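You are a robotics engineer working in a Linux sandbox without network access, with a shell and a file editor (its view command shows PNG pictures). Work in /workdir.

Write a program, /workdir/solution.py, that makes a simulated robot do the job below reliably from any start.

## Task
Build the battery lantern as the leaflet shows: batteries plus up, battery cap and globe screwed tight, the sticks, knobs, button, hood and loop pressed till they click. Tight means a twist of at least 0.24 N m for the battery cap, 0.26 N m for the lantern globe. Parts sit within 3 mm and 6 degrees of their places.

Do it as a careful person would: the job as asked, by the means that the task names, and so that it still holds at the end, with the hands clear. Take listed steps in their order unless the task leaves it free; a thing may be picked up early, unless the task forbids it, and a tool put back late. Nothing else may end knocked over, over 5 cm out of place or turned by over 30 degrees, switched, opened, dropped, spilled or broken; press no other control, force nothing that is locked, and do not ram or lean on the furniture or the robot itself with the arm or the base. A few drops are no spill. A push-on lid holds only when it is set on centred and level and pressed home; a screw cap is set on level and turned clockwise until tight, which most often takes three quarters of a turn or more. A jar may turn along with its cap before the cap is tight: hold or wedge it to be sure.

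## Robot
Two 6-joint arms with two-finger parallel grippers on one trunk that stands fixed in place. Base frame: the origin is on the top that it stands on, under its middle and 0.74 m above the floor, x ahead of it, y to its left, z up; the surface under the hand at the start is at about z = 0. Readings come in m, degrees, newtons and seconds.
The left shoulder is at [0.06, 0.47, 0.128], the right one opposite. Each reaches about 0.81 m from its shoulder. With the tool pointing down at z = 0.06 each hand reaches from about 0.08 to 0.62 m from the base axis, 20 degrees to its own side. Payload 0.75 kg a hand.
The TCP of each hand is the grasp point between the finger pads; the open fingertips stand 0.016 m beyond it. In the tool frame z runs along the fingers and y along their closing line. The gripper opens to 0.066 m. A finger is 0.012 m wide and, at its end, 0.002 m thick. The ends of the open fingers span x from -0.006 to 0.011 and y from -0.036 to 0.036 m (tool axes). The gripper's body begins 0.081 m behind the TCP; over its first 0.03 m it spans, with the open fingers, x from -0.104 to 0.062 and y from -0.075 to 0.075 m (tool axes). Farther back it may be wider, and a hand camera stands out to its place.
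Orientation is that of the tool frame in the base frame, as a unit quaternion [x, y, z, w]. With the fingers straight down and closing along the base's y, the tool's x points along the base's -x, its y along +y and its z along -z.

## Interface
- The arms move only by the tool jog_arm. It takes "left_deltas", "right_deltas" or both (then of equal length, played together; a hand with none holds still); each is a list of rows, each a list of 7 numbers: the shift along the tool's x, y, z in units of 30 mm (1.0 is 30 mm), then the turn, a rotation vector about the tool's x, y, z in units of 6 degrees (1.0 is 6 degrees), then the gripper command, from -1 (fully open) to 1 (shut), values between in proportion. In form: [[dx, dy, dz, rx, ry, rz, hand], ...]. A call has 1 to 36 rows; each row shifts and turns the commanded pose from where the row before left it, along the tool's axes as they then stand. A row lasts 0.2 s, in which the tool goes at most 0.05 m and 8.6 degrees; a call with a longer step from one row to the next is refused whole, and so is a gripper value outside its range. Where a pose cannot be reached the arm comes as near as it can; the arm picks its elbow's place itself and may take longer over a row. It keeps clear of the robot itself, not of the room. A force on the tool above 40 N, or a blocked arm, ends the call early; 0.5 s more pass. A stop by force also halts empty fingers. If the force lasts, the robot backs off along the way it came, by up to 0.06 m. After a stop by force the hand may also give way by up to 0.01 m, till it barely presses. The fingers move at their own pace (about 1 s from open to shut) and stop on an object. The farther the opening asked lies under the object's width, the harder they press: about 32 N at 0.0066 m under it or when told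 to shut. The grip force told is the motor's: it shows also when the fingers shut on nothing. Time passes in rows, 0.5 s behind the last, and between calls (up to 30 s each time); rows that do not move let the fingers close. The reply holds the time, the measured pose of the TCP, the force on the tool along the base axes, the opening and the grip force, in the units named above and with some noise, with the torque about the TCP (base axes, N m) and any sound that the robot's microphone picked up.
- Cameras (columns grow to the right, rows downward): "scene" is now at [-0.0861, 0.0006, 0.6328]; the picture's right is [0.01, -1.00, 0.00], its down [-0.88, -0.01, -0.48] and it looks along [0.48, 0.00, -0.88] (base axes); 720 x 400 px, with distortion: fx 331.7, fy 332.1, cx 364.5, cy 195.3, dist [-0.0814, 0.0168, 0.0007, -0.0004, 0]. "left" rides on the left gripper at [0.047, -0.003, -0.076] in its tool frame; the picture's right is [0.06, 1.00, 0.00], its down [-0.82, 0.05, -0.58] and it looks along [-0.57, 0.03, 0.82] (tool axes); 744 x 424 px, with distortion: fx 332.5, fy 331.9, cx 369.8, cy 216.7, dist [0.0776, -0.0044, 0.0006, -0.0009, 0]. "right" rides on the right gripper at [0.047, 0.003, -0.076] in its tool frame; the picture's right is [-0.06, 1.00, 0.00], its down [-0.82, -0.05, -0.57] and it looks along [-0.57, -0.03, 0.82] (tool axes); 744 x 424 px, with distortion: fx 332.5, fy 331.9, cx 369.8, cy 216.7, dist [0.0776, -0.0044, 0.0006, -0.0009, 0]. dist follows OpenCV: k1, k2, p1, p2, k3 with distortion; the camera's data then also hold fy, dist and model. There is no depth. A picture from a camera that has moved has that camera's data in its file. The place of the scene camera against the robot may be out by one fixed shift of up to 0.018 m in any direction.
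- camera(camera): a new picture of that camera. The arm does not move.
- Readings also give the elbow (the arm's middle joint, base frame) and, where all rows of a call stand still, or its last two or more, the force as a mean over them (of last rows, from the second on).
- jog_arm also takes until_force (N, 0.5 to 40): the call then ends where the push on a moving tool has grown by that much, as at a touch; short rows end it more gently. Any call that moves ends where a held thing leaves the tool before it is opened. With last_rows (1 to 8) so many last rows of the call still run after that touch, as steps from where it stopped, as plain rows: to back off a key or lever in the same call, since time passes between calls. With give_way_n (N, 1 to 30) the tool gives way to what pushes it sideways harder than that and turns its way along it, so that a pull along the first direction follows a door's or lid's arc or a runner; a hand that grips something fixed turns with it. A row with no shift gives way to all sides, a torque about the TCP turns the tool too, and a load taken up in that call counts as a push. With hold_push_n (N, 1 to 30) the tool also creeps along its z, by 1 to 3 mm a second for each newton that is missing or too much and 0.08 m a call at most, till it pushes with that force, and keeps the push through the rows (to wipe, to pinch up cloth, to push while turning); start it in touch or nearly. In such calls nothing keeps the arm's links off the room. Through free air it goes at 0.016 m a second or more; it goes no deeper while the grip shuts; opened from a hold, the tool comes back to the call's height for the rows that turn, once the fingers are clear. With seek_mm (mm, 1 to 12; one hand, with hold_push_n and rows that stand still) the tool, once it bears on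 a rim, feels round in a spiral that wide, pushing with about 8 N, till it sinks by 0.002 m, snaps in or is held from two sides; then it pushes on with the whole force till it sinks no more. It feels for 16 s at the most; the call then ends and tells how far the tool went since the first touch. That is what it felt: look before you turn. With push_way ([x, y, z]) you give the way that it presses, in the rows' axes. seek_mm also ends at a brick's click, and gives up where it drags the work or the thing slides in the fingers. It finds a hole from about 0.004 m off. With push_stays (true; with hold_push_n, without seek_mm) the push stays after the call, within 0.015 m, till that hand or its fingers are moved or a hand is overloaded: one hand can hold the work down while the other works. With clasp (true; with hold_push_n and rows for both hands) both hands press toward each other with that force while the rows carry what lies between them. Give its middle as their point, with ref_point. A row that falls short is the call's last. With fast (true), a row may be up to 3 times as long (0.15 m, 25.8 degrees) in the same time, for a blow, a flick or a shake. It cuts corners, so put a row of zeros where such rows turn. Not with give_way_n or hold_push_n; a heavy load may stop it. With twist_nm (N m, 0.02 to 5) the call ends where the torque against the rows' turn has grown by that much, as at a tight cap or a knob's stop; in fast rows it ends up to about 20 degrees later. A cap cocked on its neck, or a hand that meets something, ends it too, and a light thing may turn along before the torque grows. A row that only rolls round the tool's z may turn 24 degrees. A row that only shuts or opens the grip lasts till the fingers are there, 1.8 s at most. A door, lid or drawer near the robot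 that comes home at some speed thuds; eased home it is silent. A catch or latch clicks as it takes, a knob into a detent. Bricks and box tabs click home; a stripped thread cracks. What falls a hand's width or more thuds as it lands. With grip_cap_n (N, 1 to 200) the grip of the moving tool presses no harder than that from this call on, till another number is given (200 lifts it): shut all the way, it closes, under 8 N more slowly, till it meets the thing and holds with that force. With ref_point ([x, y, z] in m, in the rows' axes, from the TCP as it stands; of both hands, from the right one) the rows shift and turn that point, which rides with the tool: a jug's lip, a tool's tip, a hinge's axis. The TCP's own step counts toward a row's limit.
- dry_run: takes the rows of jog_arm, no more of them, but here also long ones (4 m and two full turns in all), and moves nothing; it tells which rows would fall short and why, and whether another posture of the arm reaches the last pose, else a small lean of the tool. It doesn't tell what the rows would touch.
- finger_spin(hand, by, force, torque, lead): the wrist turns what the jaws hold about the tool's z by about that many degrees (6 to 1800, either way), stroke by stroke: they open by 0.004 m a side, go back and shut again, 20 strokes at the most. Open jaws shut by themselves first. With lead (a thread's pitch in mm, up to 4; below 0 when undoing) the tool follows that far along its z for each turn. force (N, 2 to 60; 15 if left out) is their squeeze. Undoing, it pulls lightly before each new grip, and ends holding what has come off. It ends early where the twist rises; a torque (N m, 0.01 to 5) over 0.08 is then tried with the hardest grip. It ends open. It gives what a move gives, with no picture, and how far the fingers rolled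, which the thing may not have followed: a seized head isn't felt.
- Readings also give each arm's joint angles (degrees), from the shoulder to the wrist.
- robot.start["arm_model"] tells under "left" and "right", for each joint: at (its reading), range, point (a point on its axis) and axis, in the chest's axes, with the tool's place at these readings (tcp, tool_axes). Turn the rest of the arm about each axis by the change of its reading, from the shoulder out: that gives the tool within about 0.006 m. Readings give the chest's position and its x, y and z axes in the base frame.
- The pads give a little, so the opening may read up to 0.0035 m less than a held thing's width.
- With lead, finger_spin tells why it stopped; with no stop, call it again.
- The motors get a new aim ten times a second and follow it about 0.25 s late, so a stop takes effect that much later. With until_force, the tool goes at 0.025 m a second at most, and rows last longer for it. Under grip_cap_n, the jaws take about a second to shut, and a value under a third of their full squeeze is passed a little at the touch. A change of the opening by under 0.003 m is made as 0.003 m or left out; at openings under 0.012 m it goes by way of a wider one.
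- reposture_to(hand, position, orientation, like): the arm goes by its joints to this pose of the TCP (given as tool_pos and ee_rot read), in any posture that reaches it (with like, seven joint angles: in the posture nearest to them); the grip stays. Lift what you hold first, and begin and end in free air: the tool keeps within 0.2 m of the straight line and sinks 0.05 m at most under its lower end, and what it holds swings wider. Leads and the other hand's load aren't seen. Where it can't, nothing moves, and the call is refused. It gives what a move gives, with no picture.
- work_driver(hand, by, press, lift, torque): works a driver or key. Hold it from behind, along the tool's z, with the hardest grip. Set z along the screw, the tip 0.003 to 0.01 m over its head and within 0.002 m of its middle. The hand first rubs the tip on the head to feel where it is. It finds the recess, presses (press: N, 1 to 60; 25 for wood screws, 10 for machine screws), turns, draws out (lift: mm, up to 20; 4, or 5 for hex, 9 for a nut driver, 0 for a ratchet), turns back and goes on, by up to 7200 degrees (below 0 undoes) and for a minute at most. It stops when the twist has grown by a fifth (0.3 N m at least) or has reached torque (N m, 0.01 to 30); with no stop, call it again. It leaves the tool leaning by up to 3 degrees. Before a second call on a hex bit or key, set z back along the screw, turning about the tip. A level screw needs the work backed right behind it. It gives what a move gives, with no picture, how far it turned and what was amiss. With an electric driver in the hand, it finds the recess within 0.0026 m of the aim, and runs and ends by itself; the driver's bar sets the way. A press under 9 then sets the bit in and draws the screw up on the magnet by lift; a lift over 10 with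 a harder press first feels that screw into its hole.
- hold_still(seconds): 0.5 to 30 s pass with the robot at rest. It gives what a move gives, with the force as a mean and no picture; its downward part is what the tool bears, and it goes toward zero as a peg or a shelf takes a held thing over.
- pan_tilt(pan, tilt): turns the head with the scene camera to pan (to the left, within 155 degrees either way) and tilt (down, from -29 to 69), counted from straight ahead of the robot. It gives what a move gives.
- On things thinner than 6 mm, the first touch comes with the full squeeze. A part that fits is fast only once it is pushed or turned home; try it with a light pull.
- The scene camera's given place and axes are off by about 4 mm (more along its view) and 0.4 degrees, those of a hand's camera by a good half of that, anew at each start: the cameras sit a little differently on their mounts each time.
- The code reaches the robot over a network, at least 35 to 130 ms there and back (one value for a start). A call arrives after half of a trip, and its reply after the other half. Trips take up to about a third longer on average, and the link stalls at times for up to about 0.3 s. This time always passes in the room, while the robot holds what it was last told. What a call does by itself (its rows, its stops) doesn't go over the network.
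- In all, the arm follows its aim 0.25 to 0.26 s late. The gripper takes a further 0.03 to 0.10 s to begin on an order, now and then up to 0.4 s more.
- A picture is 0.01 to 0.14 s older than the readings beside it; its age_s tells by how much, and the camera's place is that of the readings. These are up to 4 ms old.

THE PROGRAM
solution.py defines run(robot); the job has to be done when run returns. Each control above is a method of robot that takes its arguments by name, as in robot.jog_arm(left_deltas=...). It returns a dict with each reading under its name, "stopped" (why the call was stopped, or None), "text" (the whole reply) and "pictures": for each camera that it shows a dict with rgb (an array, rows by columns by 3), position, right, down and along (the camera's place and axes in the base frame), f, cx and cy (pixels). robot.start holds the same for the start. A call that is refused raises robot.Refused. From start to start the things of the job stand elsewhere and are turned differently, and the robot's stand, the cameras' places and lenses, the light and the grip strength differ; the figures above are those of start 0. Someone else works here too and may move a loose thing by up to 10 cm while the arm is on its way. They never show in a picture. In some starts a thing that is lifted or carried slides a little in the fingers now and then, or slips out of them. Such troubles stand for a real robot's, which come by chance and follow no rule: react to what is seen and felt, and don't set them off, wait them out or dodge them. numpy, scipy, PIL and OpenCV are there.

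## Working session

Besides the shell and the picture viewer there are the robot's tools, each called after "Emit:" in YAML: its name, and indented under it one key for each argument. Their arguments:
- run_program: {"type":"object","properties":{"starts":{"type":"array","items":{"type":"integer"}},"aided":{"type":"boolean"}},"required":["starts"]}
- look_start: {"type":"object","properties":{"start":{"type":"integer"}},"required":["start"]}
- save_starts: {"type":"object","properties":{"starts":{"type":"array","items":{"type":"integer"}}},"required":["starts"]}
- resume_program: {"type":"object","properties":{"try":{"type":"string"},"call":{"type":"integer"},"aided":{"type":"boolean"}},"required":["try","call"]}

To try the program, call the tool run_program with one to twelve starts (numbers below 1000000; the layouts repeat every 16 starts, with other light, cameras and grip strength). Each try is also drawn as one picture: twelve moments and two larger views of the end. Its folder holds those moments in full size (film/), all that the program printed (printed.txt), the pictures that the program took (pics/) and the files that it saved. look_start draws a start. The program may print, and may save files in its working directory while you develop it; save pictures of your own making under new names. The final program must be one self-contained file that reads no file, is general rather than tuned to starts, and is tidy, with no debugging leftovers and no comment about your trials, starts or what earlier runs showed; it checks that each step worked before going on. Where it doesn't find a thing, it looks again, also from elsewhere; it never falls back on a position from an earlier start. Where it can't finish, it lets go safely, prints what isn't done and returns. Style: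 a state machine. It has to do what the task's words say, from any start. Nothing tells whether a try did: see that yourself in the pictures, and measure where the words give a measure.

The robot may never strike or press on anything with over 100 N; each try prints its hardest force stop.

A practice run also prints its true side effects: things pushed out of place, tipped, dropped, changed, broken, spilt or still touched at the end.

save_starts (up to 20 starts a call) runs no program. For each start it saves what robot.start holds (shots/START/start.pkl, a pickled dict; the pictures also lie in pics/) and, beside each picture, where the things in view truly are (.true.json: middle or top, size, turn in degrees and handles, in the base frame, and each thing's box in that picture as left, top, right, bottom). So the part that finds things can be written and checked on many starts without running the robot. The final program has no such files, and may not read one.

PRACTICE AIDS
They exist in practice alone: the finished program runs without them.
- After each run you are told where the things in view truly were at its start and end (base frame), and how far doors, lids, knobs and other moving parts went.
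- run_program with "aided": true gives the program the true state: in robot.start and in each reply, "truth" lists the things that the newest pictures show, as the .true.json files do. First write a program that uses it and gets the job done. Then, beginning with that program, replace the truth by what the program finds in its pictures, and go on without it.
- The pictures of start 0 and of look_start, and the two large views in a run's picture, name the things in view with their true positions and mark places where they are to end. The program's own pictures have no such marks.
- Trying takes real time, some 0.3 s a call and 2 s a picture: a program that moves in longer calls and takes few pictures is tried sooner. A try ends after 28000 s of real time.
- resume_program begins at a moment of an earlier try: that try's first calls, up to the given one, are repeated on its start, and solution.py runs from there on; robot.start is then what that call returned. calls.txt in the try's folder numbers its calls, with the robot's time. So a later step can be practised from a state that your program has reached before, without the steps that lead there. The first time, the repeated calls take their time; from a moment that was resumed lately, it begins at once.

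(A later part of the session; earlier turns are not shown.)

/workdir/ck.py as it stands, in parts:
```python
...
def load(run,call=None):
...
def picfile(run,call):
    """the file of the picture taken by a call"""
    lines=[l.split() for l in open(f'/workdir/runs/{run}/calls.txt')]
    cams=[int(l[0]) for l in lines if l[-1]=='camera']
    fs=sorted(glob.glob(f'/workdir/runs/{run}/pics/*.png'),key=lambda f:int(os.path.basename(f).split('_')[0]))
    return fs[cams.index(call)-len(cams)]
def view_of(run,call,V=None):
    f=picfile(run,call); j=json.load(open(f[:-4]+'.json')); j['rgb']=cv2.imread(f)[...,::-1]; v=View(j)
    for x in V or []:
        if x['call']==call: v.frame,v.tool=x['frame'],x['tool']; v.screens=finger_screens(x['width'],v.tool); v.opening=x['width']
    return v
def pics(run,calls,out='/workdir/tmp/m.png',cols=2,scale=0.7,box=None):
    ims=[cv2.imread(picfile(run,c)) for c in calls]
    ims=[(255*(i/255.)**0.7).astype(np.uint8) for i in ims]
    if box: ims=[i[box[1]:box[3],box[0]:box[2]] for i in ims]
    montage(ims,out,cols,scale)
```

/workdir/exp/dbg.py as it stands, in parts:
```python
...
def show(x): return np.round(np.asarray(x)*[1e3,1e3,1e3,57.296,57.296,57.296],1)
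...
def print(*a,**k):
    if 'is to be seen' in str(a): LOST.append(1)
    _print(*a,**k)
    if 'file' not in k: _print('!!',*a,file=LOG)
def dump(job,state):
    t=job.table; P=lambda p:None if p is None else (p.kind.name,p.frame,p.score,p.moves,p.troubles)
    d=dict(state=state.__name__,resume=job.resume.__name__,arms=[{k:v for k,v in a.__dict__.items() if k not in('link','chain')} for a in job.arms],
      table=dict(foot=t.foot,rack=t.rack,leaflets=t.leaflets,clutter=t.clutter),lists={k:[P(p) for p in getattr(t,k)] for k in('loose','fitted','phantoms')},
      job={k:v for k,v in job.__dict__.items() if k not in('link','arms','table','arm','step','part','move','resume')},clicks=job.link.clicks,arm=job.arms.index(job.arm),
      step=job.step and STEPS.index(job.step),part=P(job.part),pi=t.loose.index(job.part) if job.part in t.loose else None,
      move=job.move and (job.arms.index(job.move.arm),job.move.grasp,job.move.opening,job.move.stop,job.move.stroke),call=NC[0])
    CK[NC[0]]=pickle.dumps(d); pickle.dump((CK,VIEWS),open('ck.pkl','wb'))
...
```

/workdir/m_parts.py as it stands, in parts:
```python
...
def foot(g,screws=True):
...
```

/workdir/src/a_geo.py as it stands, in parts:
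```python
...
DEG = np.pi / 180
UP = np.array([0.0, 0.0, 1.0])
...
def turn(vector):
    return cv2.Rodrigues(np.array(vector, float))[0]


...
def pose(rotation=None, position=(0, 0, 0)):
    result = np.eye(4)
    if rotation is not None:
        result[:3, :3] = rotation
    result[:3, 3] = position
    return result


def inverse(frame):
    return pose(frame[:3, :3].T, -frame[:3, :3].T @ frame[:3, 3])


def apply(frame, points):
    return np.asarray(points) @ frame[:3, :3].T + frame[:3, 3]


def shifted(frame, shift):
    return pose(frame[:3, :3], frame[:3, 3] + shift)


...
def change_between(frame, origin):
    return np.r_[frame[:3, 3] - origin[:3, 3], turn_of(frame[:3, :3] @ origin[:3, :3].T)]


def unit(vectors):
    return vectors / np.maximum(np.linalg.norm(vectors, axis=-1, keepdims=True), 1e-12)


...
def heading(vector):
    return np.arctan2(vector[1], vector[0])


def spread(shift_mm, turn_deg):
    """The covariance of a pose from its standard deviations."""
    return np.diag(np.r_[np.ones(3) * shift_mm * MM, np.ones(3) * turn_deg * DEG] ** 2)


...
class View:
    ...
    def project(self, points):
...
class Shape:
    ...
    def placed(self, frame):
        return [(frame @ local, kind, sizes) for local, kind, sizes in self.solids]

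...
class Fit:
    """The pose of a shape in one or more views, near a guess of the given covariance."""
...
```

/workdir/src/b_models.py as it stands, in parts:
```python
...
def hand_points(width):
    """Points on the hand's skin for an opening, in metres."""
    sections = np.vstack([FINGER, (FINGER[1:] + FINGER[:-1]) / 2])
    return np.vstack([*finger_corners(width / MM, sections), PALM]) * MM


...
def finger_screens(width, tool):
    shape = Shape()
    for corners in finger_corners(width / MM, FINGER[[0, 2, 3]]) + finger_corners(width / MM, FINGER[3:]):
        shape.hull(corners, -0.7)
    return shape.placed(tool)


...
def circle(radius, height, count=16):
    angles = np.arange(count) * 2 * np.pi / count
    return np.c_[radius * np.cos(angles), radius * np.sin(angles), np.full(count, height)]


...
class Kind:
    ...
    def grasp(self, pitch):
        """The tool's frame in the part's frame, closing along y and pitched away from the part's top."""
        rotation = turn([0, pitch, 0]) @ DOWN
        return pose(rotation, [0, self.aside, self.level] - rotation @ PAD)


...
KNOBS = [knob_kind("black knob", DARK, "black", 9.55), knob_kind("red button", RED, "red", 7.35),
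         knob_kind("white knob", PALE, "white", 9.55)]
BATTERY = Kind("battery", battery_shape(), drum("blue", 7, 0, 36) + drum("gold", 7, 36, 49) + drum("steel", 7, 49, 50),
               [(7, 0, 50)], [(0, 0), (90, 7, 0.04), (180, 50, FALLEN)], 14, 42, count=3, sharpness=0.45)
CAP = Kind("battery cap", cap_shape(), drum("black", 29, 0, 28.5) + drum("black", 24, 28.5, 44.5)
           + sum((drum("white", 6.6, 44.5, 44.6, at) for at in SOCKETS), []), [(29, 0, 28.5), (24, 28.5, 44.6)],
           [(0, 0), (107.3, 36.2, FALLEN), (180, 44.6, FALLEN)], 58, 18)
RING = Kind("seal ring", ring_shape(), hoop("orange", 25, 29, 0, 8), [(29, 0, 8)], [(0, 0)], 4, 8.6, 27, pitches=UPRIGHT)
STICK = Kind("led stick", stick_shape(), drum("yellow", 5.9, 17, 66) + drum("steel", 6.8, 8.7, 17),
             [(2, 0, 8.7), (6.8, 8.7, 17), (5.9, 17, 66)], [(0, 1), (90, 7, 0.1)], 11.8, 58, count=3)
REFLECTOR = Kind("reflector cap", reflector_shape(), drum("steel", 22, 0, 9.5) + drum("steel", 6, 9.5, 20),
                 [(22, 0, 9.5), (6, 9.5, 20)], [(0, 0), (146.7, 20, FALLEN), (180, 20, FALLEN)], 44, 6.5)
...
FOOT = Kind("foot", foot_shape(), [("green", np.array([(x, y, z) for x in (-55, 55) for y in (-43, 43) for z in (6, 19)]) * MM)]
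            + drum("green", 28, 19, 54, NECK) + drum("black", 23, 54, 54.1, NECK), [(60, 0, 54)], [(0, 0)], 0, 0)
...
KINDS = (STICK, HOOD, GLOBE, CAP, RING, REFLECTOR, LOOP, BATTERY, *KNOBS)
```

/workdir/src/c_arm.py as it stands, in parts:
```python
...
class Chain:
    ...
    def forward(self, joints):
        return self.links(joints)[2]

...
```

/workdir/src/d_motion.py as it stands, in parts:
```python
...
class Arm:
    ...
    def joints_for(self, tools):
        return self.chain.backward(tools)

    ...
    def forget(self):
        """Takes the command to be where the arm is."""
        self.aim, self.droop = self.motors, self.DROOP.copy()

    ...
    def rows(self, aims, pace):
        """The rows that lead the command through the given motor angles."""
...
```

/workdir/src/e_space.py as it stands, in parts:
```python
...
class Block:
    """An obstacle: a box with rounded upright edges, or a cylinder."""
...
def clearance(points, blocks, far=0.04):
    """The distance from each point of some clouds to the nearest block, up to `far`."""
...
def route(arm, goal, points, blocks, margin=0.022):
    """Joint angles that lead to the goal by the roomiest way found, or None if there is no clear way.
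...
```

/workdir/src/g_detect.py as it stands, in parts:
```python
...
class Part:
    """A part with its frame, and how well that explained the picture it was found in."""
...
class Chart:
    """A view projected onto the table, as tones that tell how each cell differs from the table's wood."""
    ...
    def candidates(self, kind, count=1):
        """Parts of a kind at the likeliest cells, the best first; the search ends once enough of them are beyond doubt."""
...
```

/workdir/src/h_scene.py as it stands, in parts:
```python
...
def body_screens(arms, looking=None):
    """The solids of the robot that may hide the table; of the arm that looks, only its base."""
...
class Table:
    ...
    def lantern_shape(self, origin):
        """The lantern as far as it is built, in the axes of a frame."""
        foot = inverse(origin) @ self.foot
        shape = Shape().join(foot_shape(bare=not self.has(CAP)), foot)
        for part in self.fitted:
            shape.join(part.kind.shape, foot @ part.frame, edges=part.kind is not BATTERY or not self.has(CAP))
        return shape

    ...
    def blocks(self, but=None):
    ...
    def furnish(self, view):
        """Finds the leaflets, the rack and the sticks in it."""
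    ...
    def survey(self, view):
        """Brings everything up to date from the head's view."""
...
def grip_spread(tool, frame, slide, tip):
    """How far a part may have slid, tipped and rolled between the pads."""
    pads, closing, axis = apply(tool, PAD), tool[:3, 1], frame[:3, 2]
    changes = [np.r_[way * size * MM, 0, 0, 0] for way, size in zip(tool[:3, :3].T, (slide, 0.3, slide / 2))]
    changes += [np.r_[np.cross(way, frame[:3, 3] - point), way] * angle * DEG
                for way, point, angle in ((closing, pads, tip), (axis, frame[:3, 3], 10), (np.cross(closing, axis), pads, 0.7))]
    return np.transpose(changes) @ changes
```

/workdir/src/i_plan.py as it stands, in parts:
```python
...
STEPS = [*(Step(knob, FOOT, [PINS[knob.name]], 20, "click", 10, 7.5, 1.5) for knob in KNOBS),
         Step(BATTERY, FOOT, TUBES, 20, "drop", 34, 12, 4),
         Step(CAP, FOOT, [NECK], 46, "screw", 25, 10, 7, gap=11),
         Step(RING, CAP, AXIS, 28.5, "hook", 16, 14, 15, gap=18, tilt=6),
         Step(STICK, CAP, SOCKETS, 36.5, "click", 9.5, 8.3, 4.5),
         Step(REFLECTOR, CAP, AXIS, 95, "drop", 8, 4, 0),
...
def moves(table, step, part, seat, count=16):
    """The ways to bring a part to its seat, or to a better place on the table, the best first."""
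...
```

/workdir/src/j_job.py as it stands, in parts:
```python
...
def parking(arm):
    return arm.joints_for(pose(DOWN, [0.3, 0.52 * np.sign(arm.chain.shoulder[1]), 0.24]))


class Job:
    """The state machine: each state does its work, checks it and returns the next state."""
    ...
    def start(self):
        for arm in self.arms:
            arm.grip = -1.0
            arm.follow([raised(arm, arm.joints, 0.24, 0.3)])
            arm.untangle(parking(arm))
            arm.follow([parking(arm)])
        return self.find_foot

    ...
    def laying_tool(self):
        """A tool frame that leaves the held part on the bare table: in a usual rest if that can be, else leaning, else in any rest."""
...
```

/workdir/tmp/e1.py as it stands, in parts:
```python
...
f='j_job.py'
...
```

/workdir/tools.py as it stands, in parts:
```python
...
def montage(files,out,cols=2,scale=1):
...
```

```bash
cd /workdir && cat lib.py && grep -n "class Kind" -A62 src/b_models.py && grep -n "class Part" -A30 src/*.py | cut -d- -f3- | head -50 && grep -n "^BATTERY\|^STICK" -A3 src/b_models.py
```

```text
import glob,pickle,json,sys
for _f in sorted(glob.glob('/workdir/src/*.py')): exec(compile(open(_f).read(),_f,'exec'))
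exec(open('/workdir/dev_vis.py').read())
from tools import montage
np.set_printoptions(suppress=True,precision=3,linewidth=170)
def toolT(s,h): return pose(Rotation.from_quat(s[h+'_ee_rot']).as_matrix(),s[h+'_tool_pos'])
def note(*a): pass
def show(x): return np.round(np.asarray(x)*[1e3,1e3,1e3,57.296,57.296,57.296],1)
169:class Kind:
170-    """A kind of part, upright with its origin at the bottom.
171-
172-    The profile lists radius, bottom and top of its sections, and the rests are the ways it can stand or lie; those marked
173-    FALLEN come only after a mishap, and are told from the others by their edges alone. The fingers
174-    take it where it is `width` wide, with their pads `level` over its bottom and `aside` from its axis, at one of the pitches.
175-    Its sharpness is the least share of its edges that must be found in a picture.
176-    """
177-
178-    def __init__(self, name, shape, sketch, profile, rests, width, level, aside=0, count=1, sharpness=0.58, pitches=ALL_ROUND):
179-        self.name, self.shape, self.sketch, self.profile, self.count = name, shape, sketch, np.array(profile) * MM, count
180-        self.width, self.level, self.aside, self.opening = width * MM, level * MM, aside * MM, min(width + 14, 66) * MM
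181-        self.pitches, self.sharpness = np.array(pitches) * DEG, sharpness
182-        self.radius, self.height = self.profile[:, 0].max(), self.profile[:, 2].max()
183-        self.middle = UP * self.height / 2
184-        self.rests = [resting(*rest) for rest in rests]
185-        self.points = np.vstack([circle(radius, z, 12) for radius, *ends in self.profile for z in ends])
186-
187-    def placings(self, rest):
188-        """Frames of a rest with the part's middle over the origin, turned in every way that looks different."""
189-        turns = 12 if self in (FOOT, RACK, LOOP) or abs(rest[2, 2]) < 0.95 else 4 if self is CAP else 1
190-        return spins(turns) @ shifted(rest, -apply(rest, self.middle) * [1, 1, 0])
191-
192-    def grasp(self, pitch):
193-        """The tool's frame in the part's frame, closing along y and pitched away from the part's top."""
194-        rotation = turn([0, pitch, 0]) @ DOWN
195-        return pose(rotation, [0, self.aside, self.level] - rotation @ PAD)
196-
197-
198-def knob_kind(name, tint, tone, radius):
199-    return Kind(name, knob_shape(tint, radius), drum(tone, radius, 0, 15), [(radius, 0, 15)],
200-                [(0, 0), (90, radius, FALLEN)], 2 * radius, 9)
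201-
202-
203-KNOBS = [knob_kind("black knob", DARK, "black", 9.55), knob_kind("red button", RED, "red", 7.35),
204-         knob_kind("white knob", PALE, "white", 9.55)]
205-BATTERY = Kind("battery", battery_shape(), drum("blue", 7, 0, 36) + drum("gold", 7, 36, 49) + drum("steel", 7, 49, 50),
206-               [(7, 0, 50)], [(0, 0), (90, 7, 0.04), (180, 50, FALLEN)], 14, 42, count=3, sharpness=0.45)
207-CAP = Kind("battery cap", cap_shape(), drum("black", 29, 0, 28.5) + drum("black", 24, 28.5, 44.5)
208-           + sum((drum("white", 6.6, 44.5, 44.6, at) for at in SOCKETS), []), [(29, 0, 28.5), (24, 28.5, 44.6)],
209-           [(0, 0), (107.3, 36.2, FALLEN), (180, 44.6, FALLEN)], 58, 18)
210-RING = Kind("seal ring", ring_shape(), hoop("orange", 25, 29, 0, 8), [(29, 0, 8)], [(0, 0)], 4, 8.6, 27, pitches=UPRIGHT)
211-STICK = Kind("led stick", stick_shape(), drum("yellow", 5.9, 17, 66) + drum("steel", 6.8, 8.7, 17),
212-             [(2, 0, 8.7), (6.8, 8.7, 17), (5.9, 17, 66)], [(0, 1), (90, 7, 0.1)], 11.8, 58, count=3)
213-REFLECTOR = Kind("reflector cap", reflector_shape(), drum("steel", 22, 0, 9.5) + drum("steel", 6, 9.5, 20),
214-                 [(22, 0, 9.5), (6, 9.5, 20)], [(0, 0), (146.7, 20, FALLEN), (180, 20, FALLEN)], 44, 6.5)
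215-GLOBE = Kind("globe", globe_shape(), drum("glass", 27.5, 11, 88) + hoop("green", 25.5, 28.3, 0, 11),
216-             [(28.2, 0, 88)], [(90.4, 28.2), (0, 0, FALLEN), (180, 88, FALLEN)], 55.2, 64, sharpness=0.35)
217-HOOD = Kind("hood", hood_shape(), drum("green", 35.6, 7, 10) + drum("green", 14.8, 10, 29),
218-            [(26, 0, 7), (35.6, 7, 10), (25, 10, 14), (14.8, 14, 29), (3.9, 29, 37)], [(0, 0)], 29.6, 24.5, pitches=UPRIGHT)
219-LOOP = Kind("carry loop", loop_shape(), drum("black", 8.8, 0, 12) + hoop("black", 11, 15, -2, 2, BOW),
220-            [(8.8, 0, 12), (15.1, 20, 30), (8, 30, 40.5)], [(100.5, 10.3), (0, 0, 0.2)], 17.6, 8, pitches=(*SIDEWAYS, *UPRIGHT[3:9]))
221-FOOT = Kind("foot", foot_shape(), [("green", np.array([(x, y, z) for x in (-55, 55) for y in (-43, 43) for z in (6, 19)]) * MM)]
222-            + drum("green", 28, 19, 54, NECK) + drum("black", 23, 54, 54.1, NECK), [(60, 0, 54)], [(0, 0)], 0, 0)
223-HOLDERS = [(0, y) for y in (-48, 0, 48)]
224-WELLS = [(-44, y) for y in (-48, 0, 48)]
225-RACK = Kind("rack", None, sum([drum("yellow", 5.9, 28, 77, at) for at in HOLDERS] + [drum("black", 9, 10, 20, at) for at in HOLDERS]
226-                              + [drum("black", 11, 10, 31.5, at) for at in WELLS], []), [(7, 20, 90)], [(0, 0)], 0, 0)
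227-KINDS = (STICK, HOOD, GLOBE, CAP, RING, REFLECTOR, LOOP, BATTERY, *KNOBS)
src/g_detect.py:4:class Part:
    """A part with its frame, and how well that explained the picture it was found in."""

    def __init__(self, kind, frame, score=1.0):
        self.kind, self.frame, self.score = kind, frame, score
        self.moves = self.troubles = 0

    @property
    def middle(self):
        return apply(self.frame, self.kind.middle)

    @property
    def lying(self):
        return abs(self.frame[2, 2]) < 0.7

    @property
    def plain(self):
        """Whether the part rests in one of the ways that a chart can tell."""
        return any(doubt < FALLEN and abs(rest[2, 2] - self.frame[2, 2]) < 0.15 for rest, doubt in self.kind.rests)

    def turned(self, angle):
        """The part's frame turned about the vertical through its middle."""
        return pose(turn(UP * angle), self.middle) @ shifted(self.frame, -self.middle)


LEAFLET_TOP = np.array([0.095, 0, 0.285])


class Chart:
    """A view projected onto the table, as tones that tell how each cell differs from the table's wood."""

205:BATTERY = Kind("battery", battery_shape(), drum("blue", 7, 0, 36) + drum("gold", 7, 36, 49) + drum("steel", 7, 49, 50),
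206-               [(7, 0, 50)], [(0, 0), (90, 7, 0.04), (180, 50, FALLEN)], 14, 42, count=3, sharpness=0.45)
207-CAP = Kind("battery cap", cap_shape(), drum("black", 29, 0, 28.5) + drum("black", 24, 28.5, 44.5)
208-           + sum((drum("white", 6.6, 44.5, 44.6, at) for at in SOCKETS), []), [(29, 0, 28.5), (24, 28.5, 44.6)],
--
211:STICK = Kind("led stick", stick_shape(), drum("yellow", 5.9, 17, 66) + drum("steel", 6.8, 8.7, 17),
212-             [(2, 0, 8.7), (6.8, 8.7, 17), (5.9, 17, 66)], [(0, 1), (90, 7, 0.1)], 11.8, 58, count=3)
213-REFLECTOR = Kind("reflector cap", reflector_shape(), drum("steel", 22, 0, 9.5) + drum("steel", 6, 9.5, 20),
214-                 [(22, 0, 9.5), (6, 9.5, 20)], [(0, 0), (146.7, 20, FALLEN), (180, 20, FALLEN)], 44, 6.5)
```

```bash
cd /workdir && cat > t80.py <<'E'
from ck import *
run='057_start137'
st=pickle.load(open('/workdir/shots/0/start.pkl','rb'))
job=Job(types.SimpleNamespace(start=st,Refused=Exception)); t=job.table
L=[l.split() for l in open(f'runs/{run}/calls.txt')]
cs=[int(l[0]) for l in L if l[-1]=='camera']
sc=[c for c in cs if 'scene' in picfile(run,c) and c<300]; print(sc)
for a in job.arms:
    T=a.chain.forward(parking(a)); st[a.side+'_tool_pos']=T[:3,3]; st[a.side+'_ee_rot']=Rotation.from_matrix(T[:3,:3]).as_quat()
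v=view_of(run,sc[0])
found=Chart(v, body_screens(job.arms)).candidates(FOOT)[0]
fit = Fit(FOOT.shape, v, found.frame, spread(10, [0.4, 0.4, 3]), scales=(3, 2, 1.5, 1, 1))
sh=np.array([0.215,-0.18,0])-fit.frame[:3,3]; print(sh)
t.foot=pose(turn(UP * heading(fit.frame[:3, 0])), [0.215,-0.18,0])
for i,c in enumerate(sc[1:]):
    v=view_of(run,c); v.frame=shifted(v.frame,sh)
    if i==0: t.furnish(v)
    t.survey(v)
    print(c,[(p.kind.name[:7],np.round(p.middle*1e3).astype(int).tolist(),round(p.score,2)) for p in t.loose if p.kind in (STICK,BATTERY)])
    if c==275: pickle.dump((t.foot,t.rack,t.leaflets,t.clutter,[(p.kind.name,p.frame) for p in t.loose]),open('tmp/t137.pkl','wb'))
E
python t80.py
```

```text
[6, 7, 39, 76, 115, 157, 181, 238, 275, 295]
[-0.012 -0.012  0.004]
7 [('led sti', [308, 23, 44], 1.0), ('led sti', [308, 71, 44], 1.0), ('led sti', [308, 119, 44], 1.0), ('battery', [403, 141, 25], 0.86), ('battery', [228, -55, 25], 0.81), ('battery', [366, 104, 7], 0.7)]
39 [('led sti', [308, 23, 44], 1.0), ('led sti', [308, 71, 44], 1.0), ('led sti', [308, 119, 44], 1.0), ('battery', [403, 141, 25], 0.86), ('battery', [228, -55, 25], 0.81), ('battery', [366, 104, 7], 0.7)]
76 [('led sti', [308, 23, 44], 1.0), ('led sti', [308, 71, 44], 1.0), ('led sti', [308, 119, 44], 1.0), ('battery', [403, 141, 25], 0.86), ('battery', [228, -55, 25], 0.81), ('battery', [366, 104, 7], 0.7)]
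115 [('led sti', [308, 23, 44], 1.0), ('led sti', [308, 71, 44], 1.0), ('led sti', [308, 119, 44], 1.0), ('battery', [403, 141, 25], 0.86), ('battery', [228, -55, 25], 0.81), ('battery', [366, 104, 7], 0.7)]
157 [('led sti', [308, 23, 44], 1.0), ('led sti', [308, 71, 44], 1.0), ('led sti', [308, 119, 44], 1.0), ('battery', [403, 141, 25], 0.86), ('battery', [228, -55, 25], 0.81), ('battery', [366, 104, 7], 0.7)]
181 [('led sti', [308, 23, 44], 1.0), ('led sti', [308, 71, 44], 1.0), ('led sti', [308, 119, 44], 1.0), ('battery', [228, -55, 25], 0.81), ('battery', [366, 104, 7], 0.7), ('battery', [124, 64, 25], 0.7)]
238 [('led sti', [308, 23, 44], 1.0), ('led sti', [308, 71, 44], 1.0), ('led sti', [308, 119, 44], 1.0), ('battery', [228, -55, 25], 0.81), ('battery', [366, 104, 7], 0.7), ('battery', [243, 778, 7], 0.5)]
275 [('led sti', [308, 23, 44], 1.0), ('led sti', [308, 71, 44], 1.0), ('led sti', [308, 119, 44], 1.0), ('battery', [366, 104, 7], 0.7), ('battery', [243, 778, 7], 0.5), ('battery', [223, 737, 7], 0.57)]
295 [('led sti', [308, 23, 44], 1.0), ('led sti', [308, 71, 44], 1.0), ('led sti', [308, 119, 44], 1.0), ('battery', [243, 778, 7], 0.5), ('battery', [223, 737, 7], 0.57), ('battery', [219, 689, 7], 0.48)]
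```

```bash
cd /workdir && cat > t81.py <<'E'
from ck import *
run='057_start137'
st=pickle.load(open('/workdir/shots/0/start.pkl','rb'))
rb=types.SimpleNamespace(start=st,Refused=Exception,dry_run=lambda **k:{'text':''})
job=Job(rb); t=job.table; K={k.name:k for k in KINDS}
t.foot,t.rack,t.leaflets,t.clutter,ls=pickle.load(open('tmp/t137.pkl','rb'))
t.loose=[Part(K[n],f) for n,f in ls if n!='battery' and 'knob' not in n and 'button' not in n]
arm=job.arm=job.arms[0]
v=view_of(run,289); T=v.frame@inverse(arm.mount); print(T)
st['left_tool_pos']=T[:3,3]; st['left_ee_rot']=Rotation.from_matrix(T[:3,:3]).as_quat(); st['left_width']=0.013; arm.grip=1
job.step=STEPS[3]
best=None
for p in BATTERY.pitches:
    held=inverse(BATTERY.grasp(p)); f=Fit(BATTERY.shape,v,T@held,grip_spread(T,T@held,3,5))
    if best is None or f.quality>best[0]: best=f.quality,p,held
print(best[0],best[1]/DEG); job.held=best[2]; B=T@job.held; print('battery',B[:3,3],B[:3,2])
job.part=Part(BATTERY,shifted(B,-UP*0.035))
seat=pose(t.foot[:3,:3],[0.224,-0.192,0.02]); job.seat=seat
ms=moves(t,job.step,job.part,seat)
for m in ms[:4]: print(m.arm.side,np.arctan2(m.grasp[2,0],-m.grasp[2,2])/DEG, None if m.stop is None else m.stop[:3,3])
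job.move=ms[0]
tool=job.laying_tool(); print('lay',tool[:3,3],tool[:3,2])
pts=np.vstack([hand_points(0.014),apply(job.held,BATTERY.points)])
dense=apply(job.held,np.vstack([circle(0.007,z,12) for z in np.linspace(0,0.05,11)]))
way=route(arm,arm.joints_for(shifted(tool,UP*0.022)),pts,t.blocks()); print(np.array(way)/DEG, arm.joints/DEG)
arm.forget(); rows=arm.rows(way,1.0); F=T.copy()
sb=[Block(p.frame,*s) for p in t.loose if p.kind is STICK for s in STICK.profile]
for i,r in enumerate(rows):
    F=F@pose(turn(np.array(r[3:6])*6*DEG),np.array(r[:3])*0.03)
    print(i+1,F[:3,3]*1e3,(F@job.held)[:3,3]*1e3,'hand',clearance(apply(F,hand_points(0.014))[None],sb,0.2).min()*1e3,'ends',clearance(apply(F@job.held,BATTERY.points)[None],sb,0.2).min()*1e3,'dense',clearance(apply(F,dense)[None],sb,0.2).min()*1e3)
E
python t81.py; grep -n "def hand_points" -B22 -A18 src/*.py | cut -d- -f3-
```

```text
[[-0.919  0.017 -0.393  0.387]
 [ 0.01   1.     0.019  0.098]
 [ 0.393  0.013 -0.919  0.044]
 [ 0.     0.     0.     1.   ]]
0.8271253886208477 -55.0
battery [0.339 0.099 0.025] [ 0.979 -0.019  0.205]
left 55.00000000000002 None
left 60.00000000000001 None
left 65.00000000000001 None
left 45.000000000000014 None
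lay [0.452 0.098 0.051] [ 0.791  0.212 -0.574]
[[ -42.805   45.212   51.36   -14.975  101.18   -42.616]
 [ -42.805   42.785   47.982  -15.354  106.783  -44.18 ]
 [ -60.57    30.193   83.954   60.992   65.108 -103.039]
 [ -60.57    31.179   84.736   61.726   64.26  -104.756]
 [ -60.57    34.418   86.489   63.979   61.981 -109.737]] [-42.805  46.79   55.187 -14.766  95.956 -41.214]
1 [387.144  98.189  79.036] [338.844  99.239  60.454] hand 60.775060947382705 ends 27.110272304215165 dense 27.110272304215215
2 [383.148 101.89  120.   ] [334.848 102.94  101.418] hand 64.49954035708956 ends 30.890768999153444 dense 30.89076899915344
3 [388.257 106.709 109.151] [341.823 106.746  86.279] hand 64.76394020590092 ends 29.612614092143666 dense 29.612614092143666
4 [394.146 112.063 100.292] [350.188 111.671  72.965] hand 68.98792277250507 ends 33.90652630219677 dense 33.90652630219677
5 [400.716 117.504  93.545] [359.846 117.213  61.782] hand 74.6566960237118 ends 42.50370445290046 dense 42.503704452900514
6 [407.82  122.585  88.959] [370.634 122.827  52.953] hand 79.04896147150565 ends 52.86111322604475 dense 52.86111322604475
7 [415.264 126.87   86.512] [382.315 127.954  46.607] hand 81.88410392278303 ends 64.40199319977383 dense 64.40199319977383
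8 [422.809 129.957  86.107] [394.579 132.048  42.772] hand 79.70153943928645 ends 76.54873741631111 dense 76.54873741631111
9 [430.174 131.493  87.581] [407.054 134.6    41.374] hand 74.03213284219827 ends 88.77523677178705 dense 88.77523677178705
10 [437.046 131.189  90.707] [419.308 135.166  42.243] hand 70.02065987261147 ends 100.54372574752976 dense 100.54372574752976
11 [443.088 128.833  95.205] [430.863 133.392  45.115] hand 67.23812850831044 ends 111.41926975456474 dense 111.41926975456475
12 [447.948 124.301 100.75 ] [441.216 129.037  49.647] hand 65.11839820098967 ends 121.03881336613597 dense 121.03881336613603
13 [451.275 117.564 106.984] [449.852 121.982  55.431] hand 62.394053807985536 ends 129.13523270774414 dense 129.1352327077442
14 [452.73  108.693 113.53 ] [456.27  112.249  62.012] hand 59.540139330614295 ends 135.54974926922253 dense 135.5497492692226
15 [452.001  97.857 120.   ] [460.    100.     68.905] hand 56.27075965678267 ends 140.24122511072645 dense 140.2412251107265
16 [452.001  97.857 108.095] [460. 100.  57.] hand 48.31826101447476 ends 140.24122511072633 dense 140.24122511072633
17 [452.001  97.857  73.095] [460. 100.  22.] hand 38.66374360917987 ends 139.34122511072633 dense 139.34122511072633
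THIRDS = np.array([[np.cos(angle), np.sin(angle)] for angle in np.array([0, 120, 240]) * DEG])
TUBES = NECK + 15 * THIRDS
SOCKETS = 12.5 * THIRDS
LEAD = 3 * MM
PAD = np.array([2.7, 0, 12]) * MM
TIPS = np.array([2.7, 0, 16]) * MM
DOWN = np.diag([-1.0, 1, -1])

# Sections of one finger in the tool's frame: z, least and greatest x, inner and outer y from the fingertip's face.
FINGER = np.array([[16, -2, 7.8, 0, 2.1], [6, -5.6, 11.4, 1, 7], [-8, -10.7, 16.4, 2.4, 13],
                   [-30, -18.7, 24.3, 4.6, 22], [-48, -29, 31, 4.6, 28], [-68, -26, 26, 4.6, 28]])
PALM = np.array([(x, y, z) for x in (-28, 0, 24) for y in range(-76, 77, 19) for z in (-68, -100)]
                + [(x, y, z) for x, z in ((36, -76), (48, -69), (60, -82)) for y in (-8, 8)]
                + [(x, y, z) for x, z in ((-45, -108), (-68, -92), (-90, -82), (-111, -122), (-83, -140)) for y in (-22, 0, 22)]
                + [(x, y, z) for x in (-35, 35) for y in (-40, 40) for z in (-140, -190, -235)])


def finger_corners(width, sections=FINGER):
    return [[(x, side * (width / 2 + y), z) for z, *sizes in sections for x in sizes[:2] for y in sizes[2:]]
            for side in (-1, 1)]


src/b_models.py:28:def hand_points(width):
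    """Points on the hand's skin for an opening, in metres."""
    sections = np.vstack([FINGER, (FINGER[1:] + FINGER[:-1]) / 2])
    return np.vstack([*finger_corners(width / MM, sections), PALM]) * MM


def finger_shape(width):
    shape = Shape(DARK)
    for side in (-1, 1):
        for *ends, count in (((14.27, 15.8, -16), (7.82, 2.08, 15.91), 40), ((6, -0.04, 15.91), (-2, -0.06, 15.91), 14),
                             ((-2, -0.06, 15.91), (-18.68, 4.6, -30), 40)):
            start, end = [(x, side * (width / 2 + y), z) for x, y, z in ends][::side]
            shape.edge(start, end, count, (1, 0, -1), half=0)
    return shape


def finger_screens(width, tool):
    shape = Shape()
    for corners in finger_corners(width / MM, FINGER[[0, 2, 3]]) + finger_corners(width / MM, FINGER[3:]):
```

```bash
cd /workdir && for r in runs/055_*; do echo -n "${r: -3} "; awk '/^[0-9]+ t=/{s=$4" "$5} s~/(insert|examine) reflector/ && /set on|measured/{printf "%s | ", $0}' $r/log.txt | tr -s ' ' | cut -c1-260; echo; done; for s in 127 128 131 133; do ls runs/057_start$s/pics | grep png | sed 's/.png//' | tail -42 | tr '\n' ' '; echo; done
```

```text
113  set on False [ 0. -0. 0.2 0.2 -0.1 -0.1] [-1. -0.2 3.9] | measured 0.91 100 [-0.3 -0.1 0.5 0.2 0.7 0.2] | 

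114  set on False [ 1.3 -0.7 -0.6 0. -0.3 -0.1] [ 0.1 -0.7 1.4] | measured 0.89 86 [ 1.5 -0.4 -0.3 0.3 0.3 -0. ] | 

115  set on False [-0.2 -1.3 -0.6 -0.2 0. -0.2] [-0.5 -1.1 -0.2] | measured 0.91 99 [ 0.7 -0.4 -0.5 0.1 0.1 0.1] | 

116  set on False [ 0.5 -0. 0.1 -0.1 -0.3 0.1] [-0.3 1.4 -0.5] | measured 0.82 100 [ 0.9 -0.1 0.4 0.4 0.2 0.1] | 

117  set on False [ 0.5 0.1 -0.5 0.2 -0.2 -0. ] [0. 0.3 1. ] | measured 0.87 94 [ 0.1 -0.5 -0.2 -0.1 0.7 0.1] | 

118  set on False [ 0.1 0.3 -0.2 0.1 -0.2 0. ] [-0.2 -0.6 -1. ] | measured 0.92 100 [ 0.6 0.8 -0.4 -0. -0.1 0. ] | 

119  set on False [ 0.5 0.5 -0. 0.2 -0.3 -0.1] [ 0.1 -0.7 1.1] | measured 0.95 99 [ 0.6 0.8 -0. 0.5 0.1 0.1] | 

120  set on False [-0.3 0. 0.1 0.2 0. 0.1] [-0.1 -0.6 2.2] | measured 0.84 101 [-0.2 0.1 0.3 0. -0. 0. ] | 

121  set on False [-0.2 0.7 -0.4 0.3 -0. 0.2] [-0.3 -1. 0.7] | measured 0.94 100 [ 0.4 1.3 -0.6 -0.4 0.2 -0. ] | 

122  set on False [ 0.5 0.1 -0.6 0.1 -0.1 -0.1] [-0.4 -0.3 -0.2] | measured 0.95 99 [ 0.1 0.7 -0.4 -0.1 0. 0. ] | 

123  set on False [ 0.1 0.7 -0.3 0.2 -0. 0.1] [-0.8 -0.5 2.1] | measured 0.92 100 [ 0.3 0.5 -0.3 -0.4 0.1 -0.1] | 

124  set on False [ 2. -0.2 -0.3 0.2 -0.1 -0.2] [-0.7 2. 2.7] | measured 0.86 95 [ 2.1 -0.6 -0.1 -0.4 -0.1 -0.1] | 

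525_left 528_left 532_left 559_left 561_scene 564_left 567_left 573_left 578_left 604_left 606_scene 609_right 614_right 623_right 626_right 641_right 643_scene 646_right 650_right 660_right 672_scene 675_left 679_left 689_left 693_left 719_left 723_right 767_right 769_scene 772_right 777_right 784_right 788_right 811_right 813_scene 816_left 821_left 828_left 832_left 848_left 851_left 880_left 
662_left 666_left 685_left 688_scene 691_left 694_left 702_left 706_left 708_left 711_left 734_left 736_scene 739_right 743_right 749_right 751_right 768_right 770_scene 773_right 778_right 788_right 791_right 820_right 823_right 871_right 874_scene 877_right 880_right 887_right 891_right 913_right 915_scene 918_left 921_left 928_left 940_scene 943_right 948_right 955_right 958_right 990_right 993_right 
492_left 519_left 521_scene 524_left 529_left 535_left 539_left 562_left 564_scene 567_left 572_left 581_left 585_left 604_left 606_scene 609_right 614_right 621_right 625_right 641_right 644_scene 647_left 652_left 663_left 667_left 694_left 698_right 753_right 756_scene 759_right 763_right 770_right 774_right 793_right 795_scene 798_left 803_left 813_left 818_left 857_left 860_left 889_left 
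534_left 546_left 548_scene 551_left 555_left 562_left 566_left 589_left 591_scene 594_left 598_left 605_left 609_left 628_left 631_scene 634_right 639_right 648_right 652_right 667_right 670_scene 673_right 677_right 686_right 689_right 717_right 721_left 774_left 776_scene 779_left 784_left 795_left 798_left 816_left 818_scene 821_left 826_left 835_left 840_left 857_left 860_left 885_left 
```

```bash
cd /workdir && cat > t82.py <<'E'
from ck import *
TR={125:((.332,.07),(-1,2),151),126:((.331,-.13),(-1,1),-161),127:((.331,-.03),(2,-2),-141),128:((.331,-.03),(-2,1),-158),129:((.231,-.03),(0,0),-101),130:((.331,.07),(-1,1),-72),
131:((.331,-.03),(-2,1),-101),132:((.331,.07),(0,-1),99),133:((.281,.02),(0,2),129),134:((.331,-.13),(0,1),-171),135:((.331,-.031),(0,1),-126),136:((.281,.02),(0,1),10),138:((.331,-.03),(0,0),95)}
job0,V=load('055_start113')
for s in [int(a) for a in sys.argv[1:]]:
    ax,off,spin=TR[s]; run=glob.glob(f'runs/05[67]_start{s}')[0][5:]
    job,_=load('055_start113'); t=job.table
    foot0=t.foot; t.foot=pose(foot0[:3,:3],[ax[0]-0.016,ax[1],0]); t.loose=[]
    t.fitted=[p for p in t.fitted if p.kind in (*KNOBS,CAP,RING)]
    seat=pose(t.foot[:3,:3],[ax[0],ax[1],0.141])
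    L=[l.split() for l in open(f'runs/{run}/calls.txt')]; cs=[int(l[0]) for l in L if l[-1]=='camera']
    for c in cs[-36:-10]:
        f=picfile(run,c)
        if 'scene' in f: continue
        v=view_of(run,c); d=seat[:3,3]-v.eye
        if np.linalg.norm(d)>0.2 or unit(d)@v.frame[:3,2]<0.8: continue
        arm=job.arms['right' in f]; v.tool=v.frame@inverse(arm.mount); v.screens=finger_screens(0.066,v.tool)
        shape=t.lantern_shape(seat); sc=v.screens
        v.screens=sc+REFLECTOR.shape.placed(seat)
        fit=Fit(shape,v,seat,spread(10,3),search=80,scales=(8,6,5,4,3,2,1.5,1,1)); fit=Fit(shape,v,fit.frame,spread([1.8,1.8,1],0.6),scales=(4,3,2,1.5,1,1))
        v.screens=sc
        r=Fit(REFLECTOR.shape,v,fit.frame,spread([2,2,2],[1.5,1.5,10]),scales=(8,6,4,3,2,1,1))
        if r.quality>0.5 and fit.quality>0.3: print(s,c,round(fit.quality,2),round(r.quality,2),show(change_between(r.frame,fit.frame)),'true end',off)
E
(python t82.py 125 126 127 128 129 130 138 > tmp/a.txt &  python t82.py 131 132 133 134 135 136 > tmp/b.txt; wait); cat tmp/a.txt tmp/b.txt
```

```text
125 612 0.68 0.9 [-0.1 -0.9  0.9  0.5 -0.1  0.2] true end (-1, 2)
125 638 0.6 0.77 [ 2.  -1.   0.7  1.1  0.1  0.5] true end (-1, 2)
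125 675 0.66 0.92 [-1.7 -2.6  1.3  1.7 -0.8  3. ] true end (-1, 2)
125 679 0.54 0.88 [ 0.1 -0.9  0.8  0.8 -0.2  1. ] true end (-1, 2)
125 731 0.47 0.86 [ 0.5 -0.6  0.9  0.5 -0.1  0.9] true end (-1, 2)
126 630 0.59 0.95 [ 1.1  1.3  0.8 -0.6  0.2 -0.3] true end (-1, 1)
126 685 0.69 0.9 [-0.8  2.1  0.6 -0.9 -0.7  0.8] true end (-1, 1)
126 714 0.59 0.91 [ 1.3  1.4  0.8 -0.4 -0.1 -0.2] true end (-1, 1)
126 768 0.53 0.92 [ 1.   2.5  0.  -0.9  0.7 -0.5] true end (-1, 1)
127 593 0.73 0.96 [0.5 0.2 0.4 1.1 0.6 0.3] true end (2, -2)
127 644 0.66 0.82 [ 1.7  0.1 -0.6  0.4  0.5 -1.8] true end (2, -2)
127 670 0.68 0.93 [ 1.4  1.1 -0.8  0.2  0.6 -1.4] true end (2, -2)
127 674 0.63 0.91 [ 0.8  1.9  0.3 -0.1  0.2 -0.1] true end (2, -2)
127 716 0.58 0.89 [ 1.5  3.1 -0.2 -0.7  0.2 -0.6] true end (2, -2)
128 720 0.65 0.9 [ 0.4 -0.2  1.1  0.4 -0.7  0.8] true end (-2, 1)
128 743 0.76 0.81 [ 1.  -1.7  0.4  0.2 -0.6 -0.3] true end (-2, 1)
128 771 0.69 0.92 [ 2.2 -1.6  0.4  0.3 -0.1  0.7] true end (-2, 1)
128 774 0.68 0.9 [ 2.   0.6  0.6 -0.6  0.  -0.8] true end (-2, 1)
128 821 0.65 0.9 [-1.   2.2 -0.5 -1.1  0.3 -1.9] true end (-2, 1)
129 601 0.62 0.93 [ 0.4  0.2  0.1 -0.7 -0.6  0.1] true end (0, 0)
129 654 0.59 0.83 [ 0.9  1.2  0.9 -0.4  0.5  0.9] true end (0, 0)
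129 708 0.57 0.9 [ 1.   1.8  0.1 -1.   0.3  0.9] true end (0, 0)
130 597 0.76 0.91 [-1.5 -0.4  0.6  0.3 -0.1 -0.1] true end (-1, 1)
130 625 0.69 0.82 [-2.7  0.5  0.1  0.8 -0.2 -0.8] true end (-1, 1)
130 655 0.65 0.88 [-0.6 -1.3  0.8  0.6  0.2  0.3] true end (-1, 1)
130 707 0.6 0.89 [-0.4 -1.1  0.2  0.2  0.2  0.1] true end (-1, 1)
138 573 0.61 0.95 [ 1.8  0.4  0.2 -0.3  0.7 -1.6] true end (0, 0)
138 626 0.58 0.77 [ 2.1 -0.5 -0.8  0.2  0.3 -0.5] true end (0, 0)
138 648 0.62 0.92 [ 0.5 -1.2  0.5  0.3  0.2 -0.7] true end (0, 0)
138 652 0.61 0.91 [ 0.8  1.1  0.6 -0.6  0.1 -1.3] true end (0, 0)
138 708 0.56 0.91 [ 1.6  1.2 -0.1 -0.8  0.4 -2.3] true end (0, 0)
131 594 0.65 0.93 [ 1.5 -0.1  0.3  0.   0.4  0.7] true end (-2, 1)
131 619 0.61 0.9 [ 0.1 -2.5  0.4  0.5  0.2  1.5] true end (-2, 1)
131 645 0.76 0.91 [-1.8 -0.4  0.   0.5  0.1  1.7] true end (-2, 1)
131 649 0.64 0.86 [ 0.4  1.6 -0.1 -0.4  0.3  0.3] true end (-2, 1)
132 545 0.69 0.88 [ 1.7 -2.   0.6  0.9  0.3  0.6] true end (0, -1)
132 568 0.49 0.96 [-0.5 -1.3 -0.2 -0.2  0.3 -0.7] true end (0, -1)
132 594 0.67 0.93 [-0.8 -1.7  0.6  0.1 -0.5  0.9] true end (0, -1)
132 597 0.63 0.92 [ 1.1 -1.6  0.4  0.2  0.   0.1] true end (0, -1)
132 644 0.56 0.9 [ 1.2 -2.4  1.1  0.4  0.3  0.2] true end (0, -1)
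133 621 0.68 0.89 [-0.3  0.9  0.   0.1 -0.1  0.2] true end (0, 2)
133 642 0.64 0.73 [ 0.1  1.1  0.2 -0.2 -0.1 -0.4] true end (0, 2)
133 669 0.66 0.94 [-1.6  1.   0.5 -0.3 -0.5 -0.4] true end (0, 2)
133 673 0.65 0.89 [ 0.4 -0.9  0.8  0.4  0.1  0.3] true end (0, 2)
133 724 0.66 0.85 [ 1.  -0.9  0.7  0.1  0.2 -0.1] true end (0, 2)
134 567 0.65 0.94 [ 1.7  0.7 -0.1 -0.   0.3 -0.4] true end (0, 1)
134 590 0.76 0.81 [ 3.2 -0.4 -0.  -0.   0.4 -0.9] true end (0, 1)
134 613 0.62 0.96 [-1.7  4.9  0.5 -1.8 -1.   2.2] true end (0, 1)
134 616 0.62 0.94 [ 1.5  1.1  0.2 -0.2  0.1 -0.2] true end (0, 1)
134 659 0.53 0.9 [ 1.5  2.5 -0.3 -1.1  0.5 -1.2] true end (0, 1)
135 615 0.49 0.92 [ 1.1  0.3  0.1  0.1  0.9 -0.9] true end (0, 1)
135 641 0.5 0.8 [-0.5  0.1 -1.8  0.2  0.   0.2] true end (0, 1)
135 666 0.57 0.91 [ 0.9  0.7 -0.5 -0.2  0.3 -0.6] true end (0, 1)
135 718 0.56 0.89 [ 1.   2.3 -0.1 -1.   0.6 -2.2] true end (0, 1)
136 686 0.33 0.7 [-1.7  4.2  1.   1.4  1.2  2.6] true end (0, 1)
136 724 0.68 0.62 [ 1.1 -0.3 -0.1  0.   0.3 -0.1] true end (0, 1)
136 750 0.65 0.84 [ 0.6  0.9  0.  -0.6 -0.5  0.1] true end (0, 1)
136 754 0.57 0.86 [-0.1 -1.1  0.9  0.6 -0.4 -0.3] true end (0, 1)
136 805 0.57 0.84 [ 0.3 -1.4  0.7  0.6 -0.  -0.6] true end (0, 1)
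```

```bash
cd /workdir && cat > t83.py <<'E'
from ck import *
TR={125:((.332,.07),(-1,2),151),126:((.331,-.13),(-1,1),-161),127:((.331,-.03),(2,-2),-141),128:((.331,-.03),(-2,1),-158),129:((.231,-.03),(0,0),-101),130:((.331,.07),(-1,1),-72),
131:((.331,-.03),(-2,1),-101),132:((.331,.07),(0,-1),99),133:((.281,.02),(0,2),129),134:((.331,-.13),(0,1),-171),135:((.331,-.031),(0,1),-126),136:((.281,.02),(0,1),10),138:((.331,-.03),(0,0),95)}
ims=[]
for s in [127,125,128,131]:
    ax,off,spin=TR[s]; run=glob.glob(f'runs/05[67]_start{s}')[0][5:]
    L=[l.split() for l in open(f'runs/{run}/calls.txt')]; cs=[int(l[0]) for l in L if l[-1]=='camera']
    row=[]
    for c in cs[-30:-5]:
        f=picfile(run,c)
        if 'scene' in f: continue
        v=view_of(run,c); p=np.array([*ax,0.16]); d=p-v.eye
        if np.linalg.norm(d)>0.22 or unit(d)@v.frame[:3,2]<0.75: continue
        u=v.project(p[None])[0].astype(int); im=cv2.copyMakeBorder(cv2.imread(f),200,200,200,200,cv2.BORDER_CONSTANT)
        im=im[u[1]+80:u[1]+320,u[0]+80:u[0]+320].copy(); cv2.putText(im,f'{s} {c}',(4,18),0,0.6,(0,255,255),2); row.append(im)
    row=row[-7:]; ims+=row+[np.zeros((240,240,3),np.uint8)]*(7-len(row))
montage(ims,'tmp/m.png',7,1)
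E
python t83.py; sed -n 220,260p src/d_motion.py; grep -n "def reflector_shape" -A14 src/b_models.py; grep -n "def globe_shape" -A14 src/b_models.py;  grep -n "def hood_shape" -A14 src/b_models.py
```

```text
        """Takes a screw top firmly, turns it in small steps and lets go; tells whether the twist, read at rest, rose to a torque."""
        self.open_to(0)
        for _ in range(45):
            self.send([self.aim + [0, 0, 0, 0, 0, 0.6 * DEG]] * 3, 1)
            twist = self.read("torque")[2]
            note("   wring", self.joints[5] / DEG, twist, self.read("force"))
            if twist > torque:
                break
        self.open_to(0.066)
        return twist > torque

    def press(self, goal, force, point=PAD):
        """Aims so far beyond a tool frame that the joints' springs give a force at a point; tells whether the robot bore it."""
        joints = self.joints_for(goal)
        torques = self.chain.jacobian(joints).T @ np.r_[force, np.cross(goal[:3, :3] @ point, force)]
        wind = torques / self.STIFFNESS
        try:
            return self.send([self.motors_for(joints) + wind + np.clip(2 * wind, -self.PLAY, self.PLAY) - self.droop] * 2, 0.15)
        except Overload:
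            return False
99:def reflector_shape():
100-    return (Shape((-0.5, -0.2, 1.2)).rim(22, 9.5, 60, facing=35, half=35).paint(ANY).rim(22, 0, 40, facing=-45)
101-            .rim(20.4, 0, 80, facing=-90, half=0).tube(0, 22, 0, 9.5).join(REFLECTOR_STUB, np.eye(4)))
102-
103-
104-def cap_shape():
105-    shape = (Shape(DARK).rim(29, 0, 60, facing=-45, fillet=0.5).wall(29, 1, 27.5, 10).rim(29, 28.5, 60, fillet=0.5, crease=0.3, step=LIGHT)
106-             .rim(24, 44.5, 60, fillet=0.5, crease=0.3, step=LIGHT).rim(22, 44.5, 60, facing=135, crease=0.5, step=DARK)
107-             .tube(0, 29, 0, 28.5).tube(22, 24, 0, 44.5).tube(0, 24, 0, 35.5))
108-    for at in SOCKETS:
109-        shape.paint(LIGHT).rim(6.64, 44.6, 24, at).rim(4, 44.6, 16, at, facing=135, step=DARK).tube(0, 6.64, 0, 44.6, at)
110-    return shape.paint(ANY).rim(27.1, 0, 40, facing=-90, half=0)
111-
112-
113-def hood_shape():
120:def globe_shape():
121-    return (Shape(GREEN).rim(28.2, 0, 60, facing=-45, crease=0).wall(28.2, 1, 11, 5).rim(28.2, 11.8, 60, step=(0.7, -1.4, 0.7))
122-            .rim(26.6, 0, 60, facing=-135, crease=0).tube(26.6, 28.2, 0, 11.8)
123-            .paint(PALE).wall(27.6, 13, 87, 20).wall(25, 13, 87, 20).rim(27.6, 87.5, 60))
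124-
125-
126-BOW = pose(turn([0, np.pi / 2, 0]), [0, 0, 25.5 * MM])
127-
128-
129-def loop_shape():
130-    bow, corners = Shape(DARK).tube(11, 14.6, -1.3, 1.3), circle(13, 0, 12)
131-    for start, end in zip(corners, np.roll(corners, 1, 0)):
132-        bow.sweep(np.linspace(start, end, 9)[1::2], unit(end - start), UP, 2.1, 180, 0)
133-    return (Shape(DARK).rim(8.8, 0, 30, facing=-45, fillet=0.4, crease=0).wall(8.8, 1, 11.5, 8).rim(8.8, 12, 30, fillet=0.6, crease=0)
134-            .tube(0, 8.8, 0, 12).join(bow, BOW))
113:def hood_shape():
114-    return (Shape(GREEN).rim(35.6, 9.9, 80, facing=35, half=35, crease=0.2, step=LIGHT).rim(35.6, 7, 80, facing=-45)
115-            .rim(14.8, 29, 40, fillet=0.6, step=LIGHT).rim(14.8, 18, 40, facing=35, half=0, step=DARK)
116-            .paint(DARK).wall(14.8, 18, 28, 4).wall(3.85, 29, 36, 3).rim(3.85, 29, 14, half=0)
117-            .paint(ANY).rim(3.85, 37, 16, fillet=0.6, step=LIGHT).tube(0, 35.6, 7, 9.9).tube(0, 14.8, 0, 29).tube(0, 3.85, 0, 37))
118-
119-
120-def globe_shape():
121-    return (Shape(GREEN).rim(28.2, 0, 60, facing=-45, crease=0).wall(28.2, 1, 11, 5).rim(28.2, 11.8, 60, step=(0.7, -1.4, 0.7))
122-            .rim(26.6, 0, 60, facing=-135, crease=0).tube(26.6, 28.2, 0, 11.8)
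123-            .paint(PALE).wall(27.6, 13, 87, 20).wall(25, 13, 87, 20).rim(27.6, 87.5, 60))
124-
125-
126-BOW = pose(turn([0, np.pi / 2, 0]), [0, 0, 25.5 * MM])
127-
```

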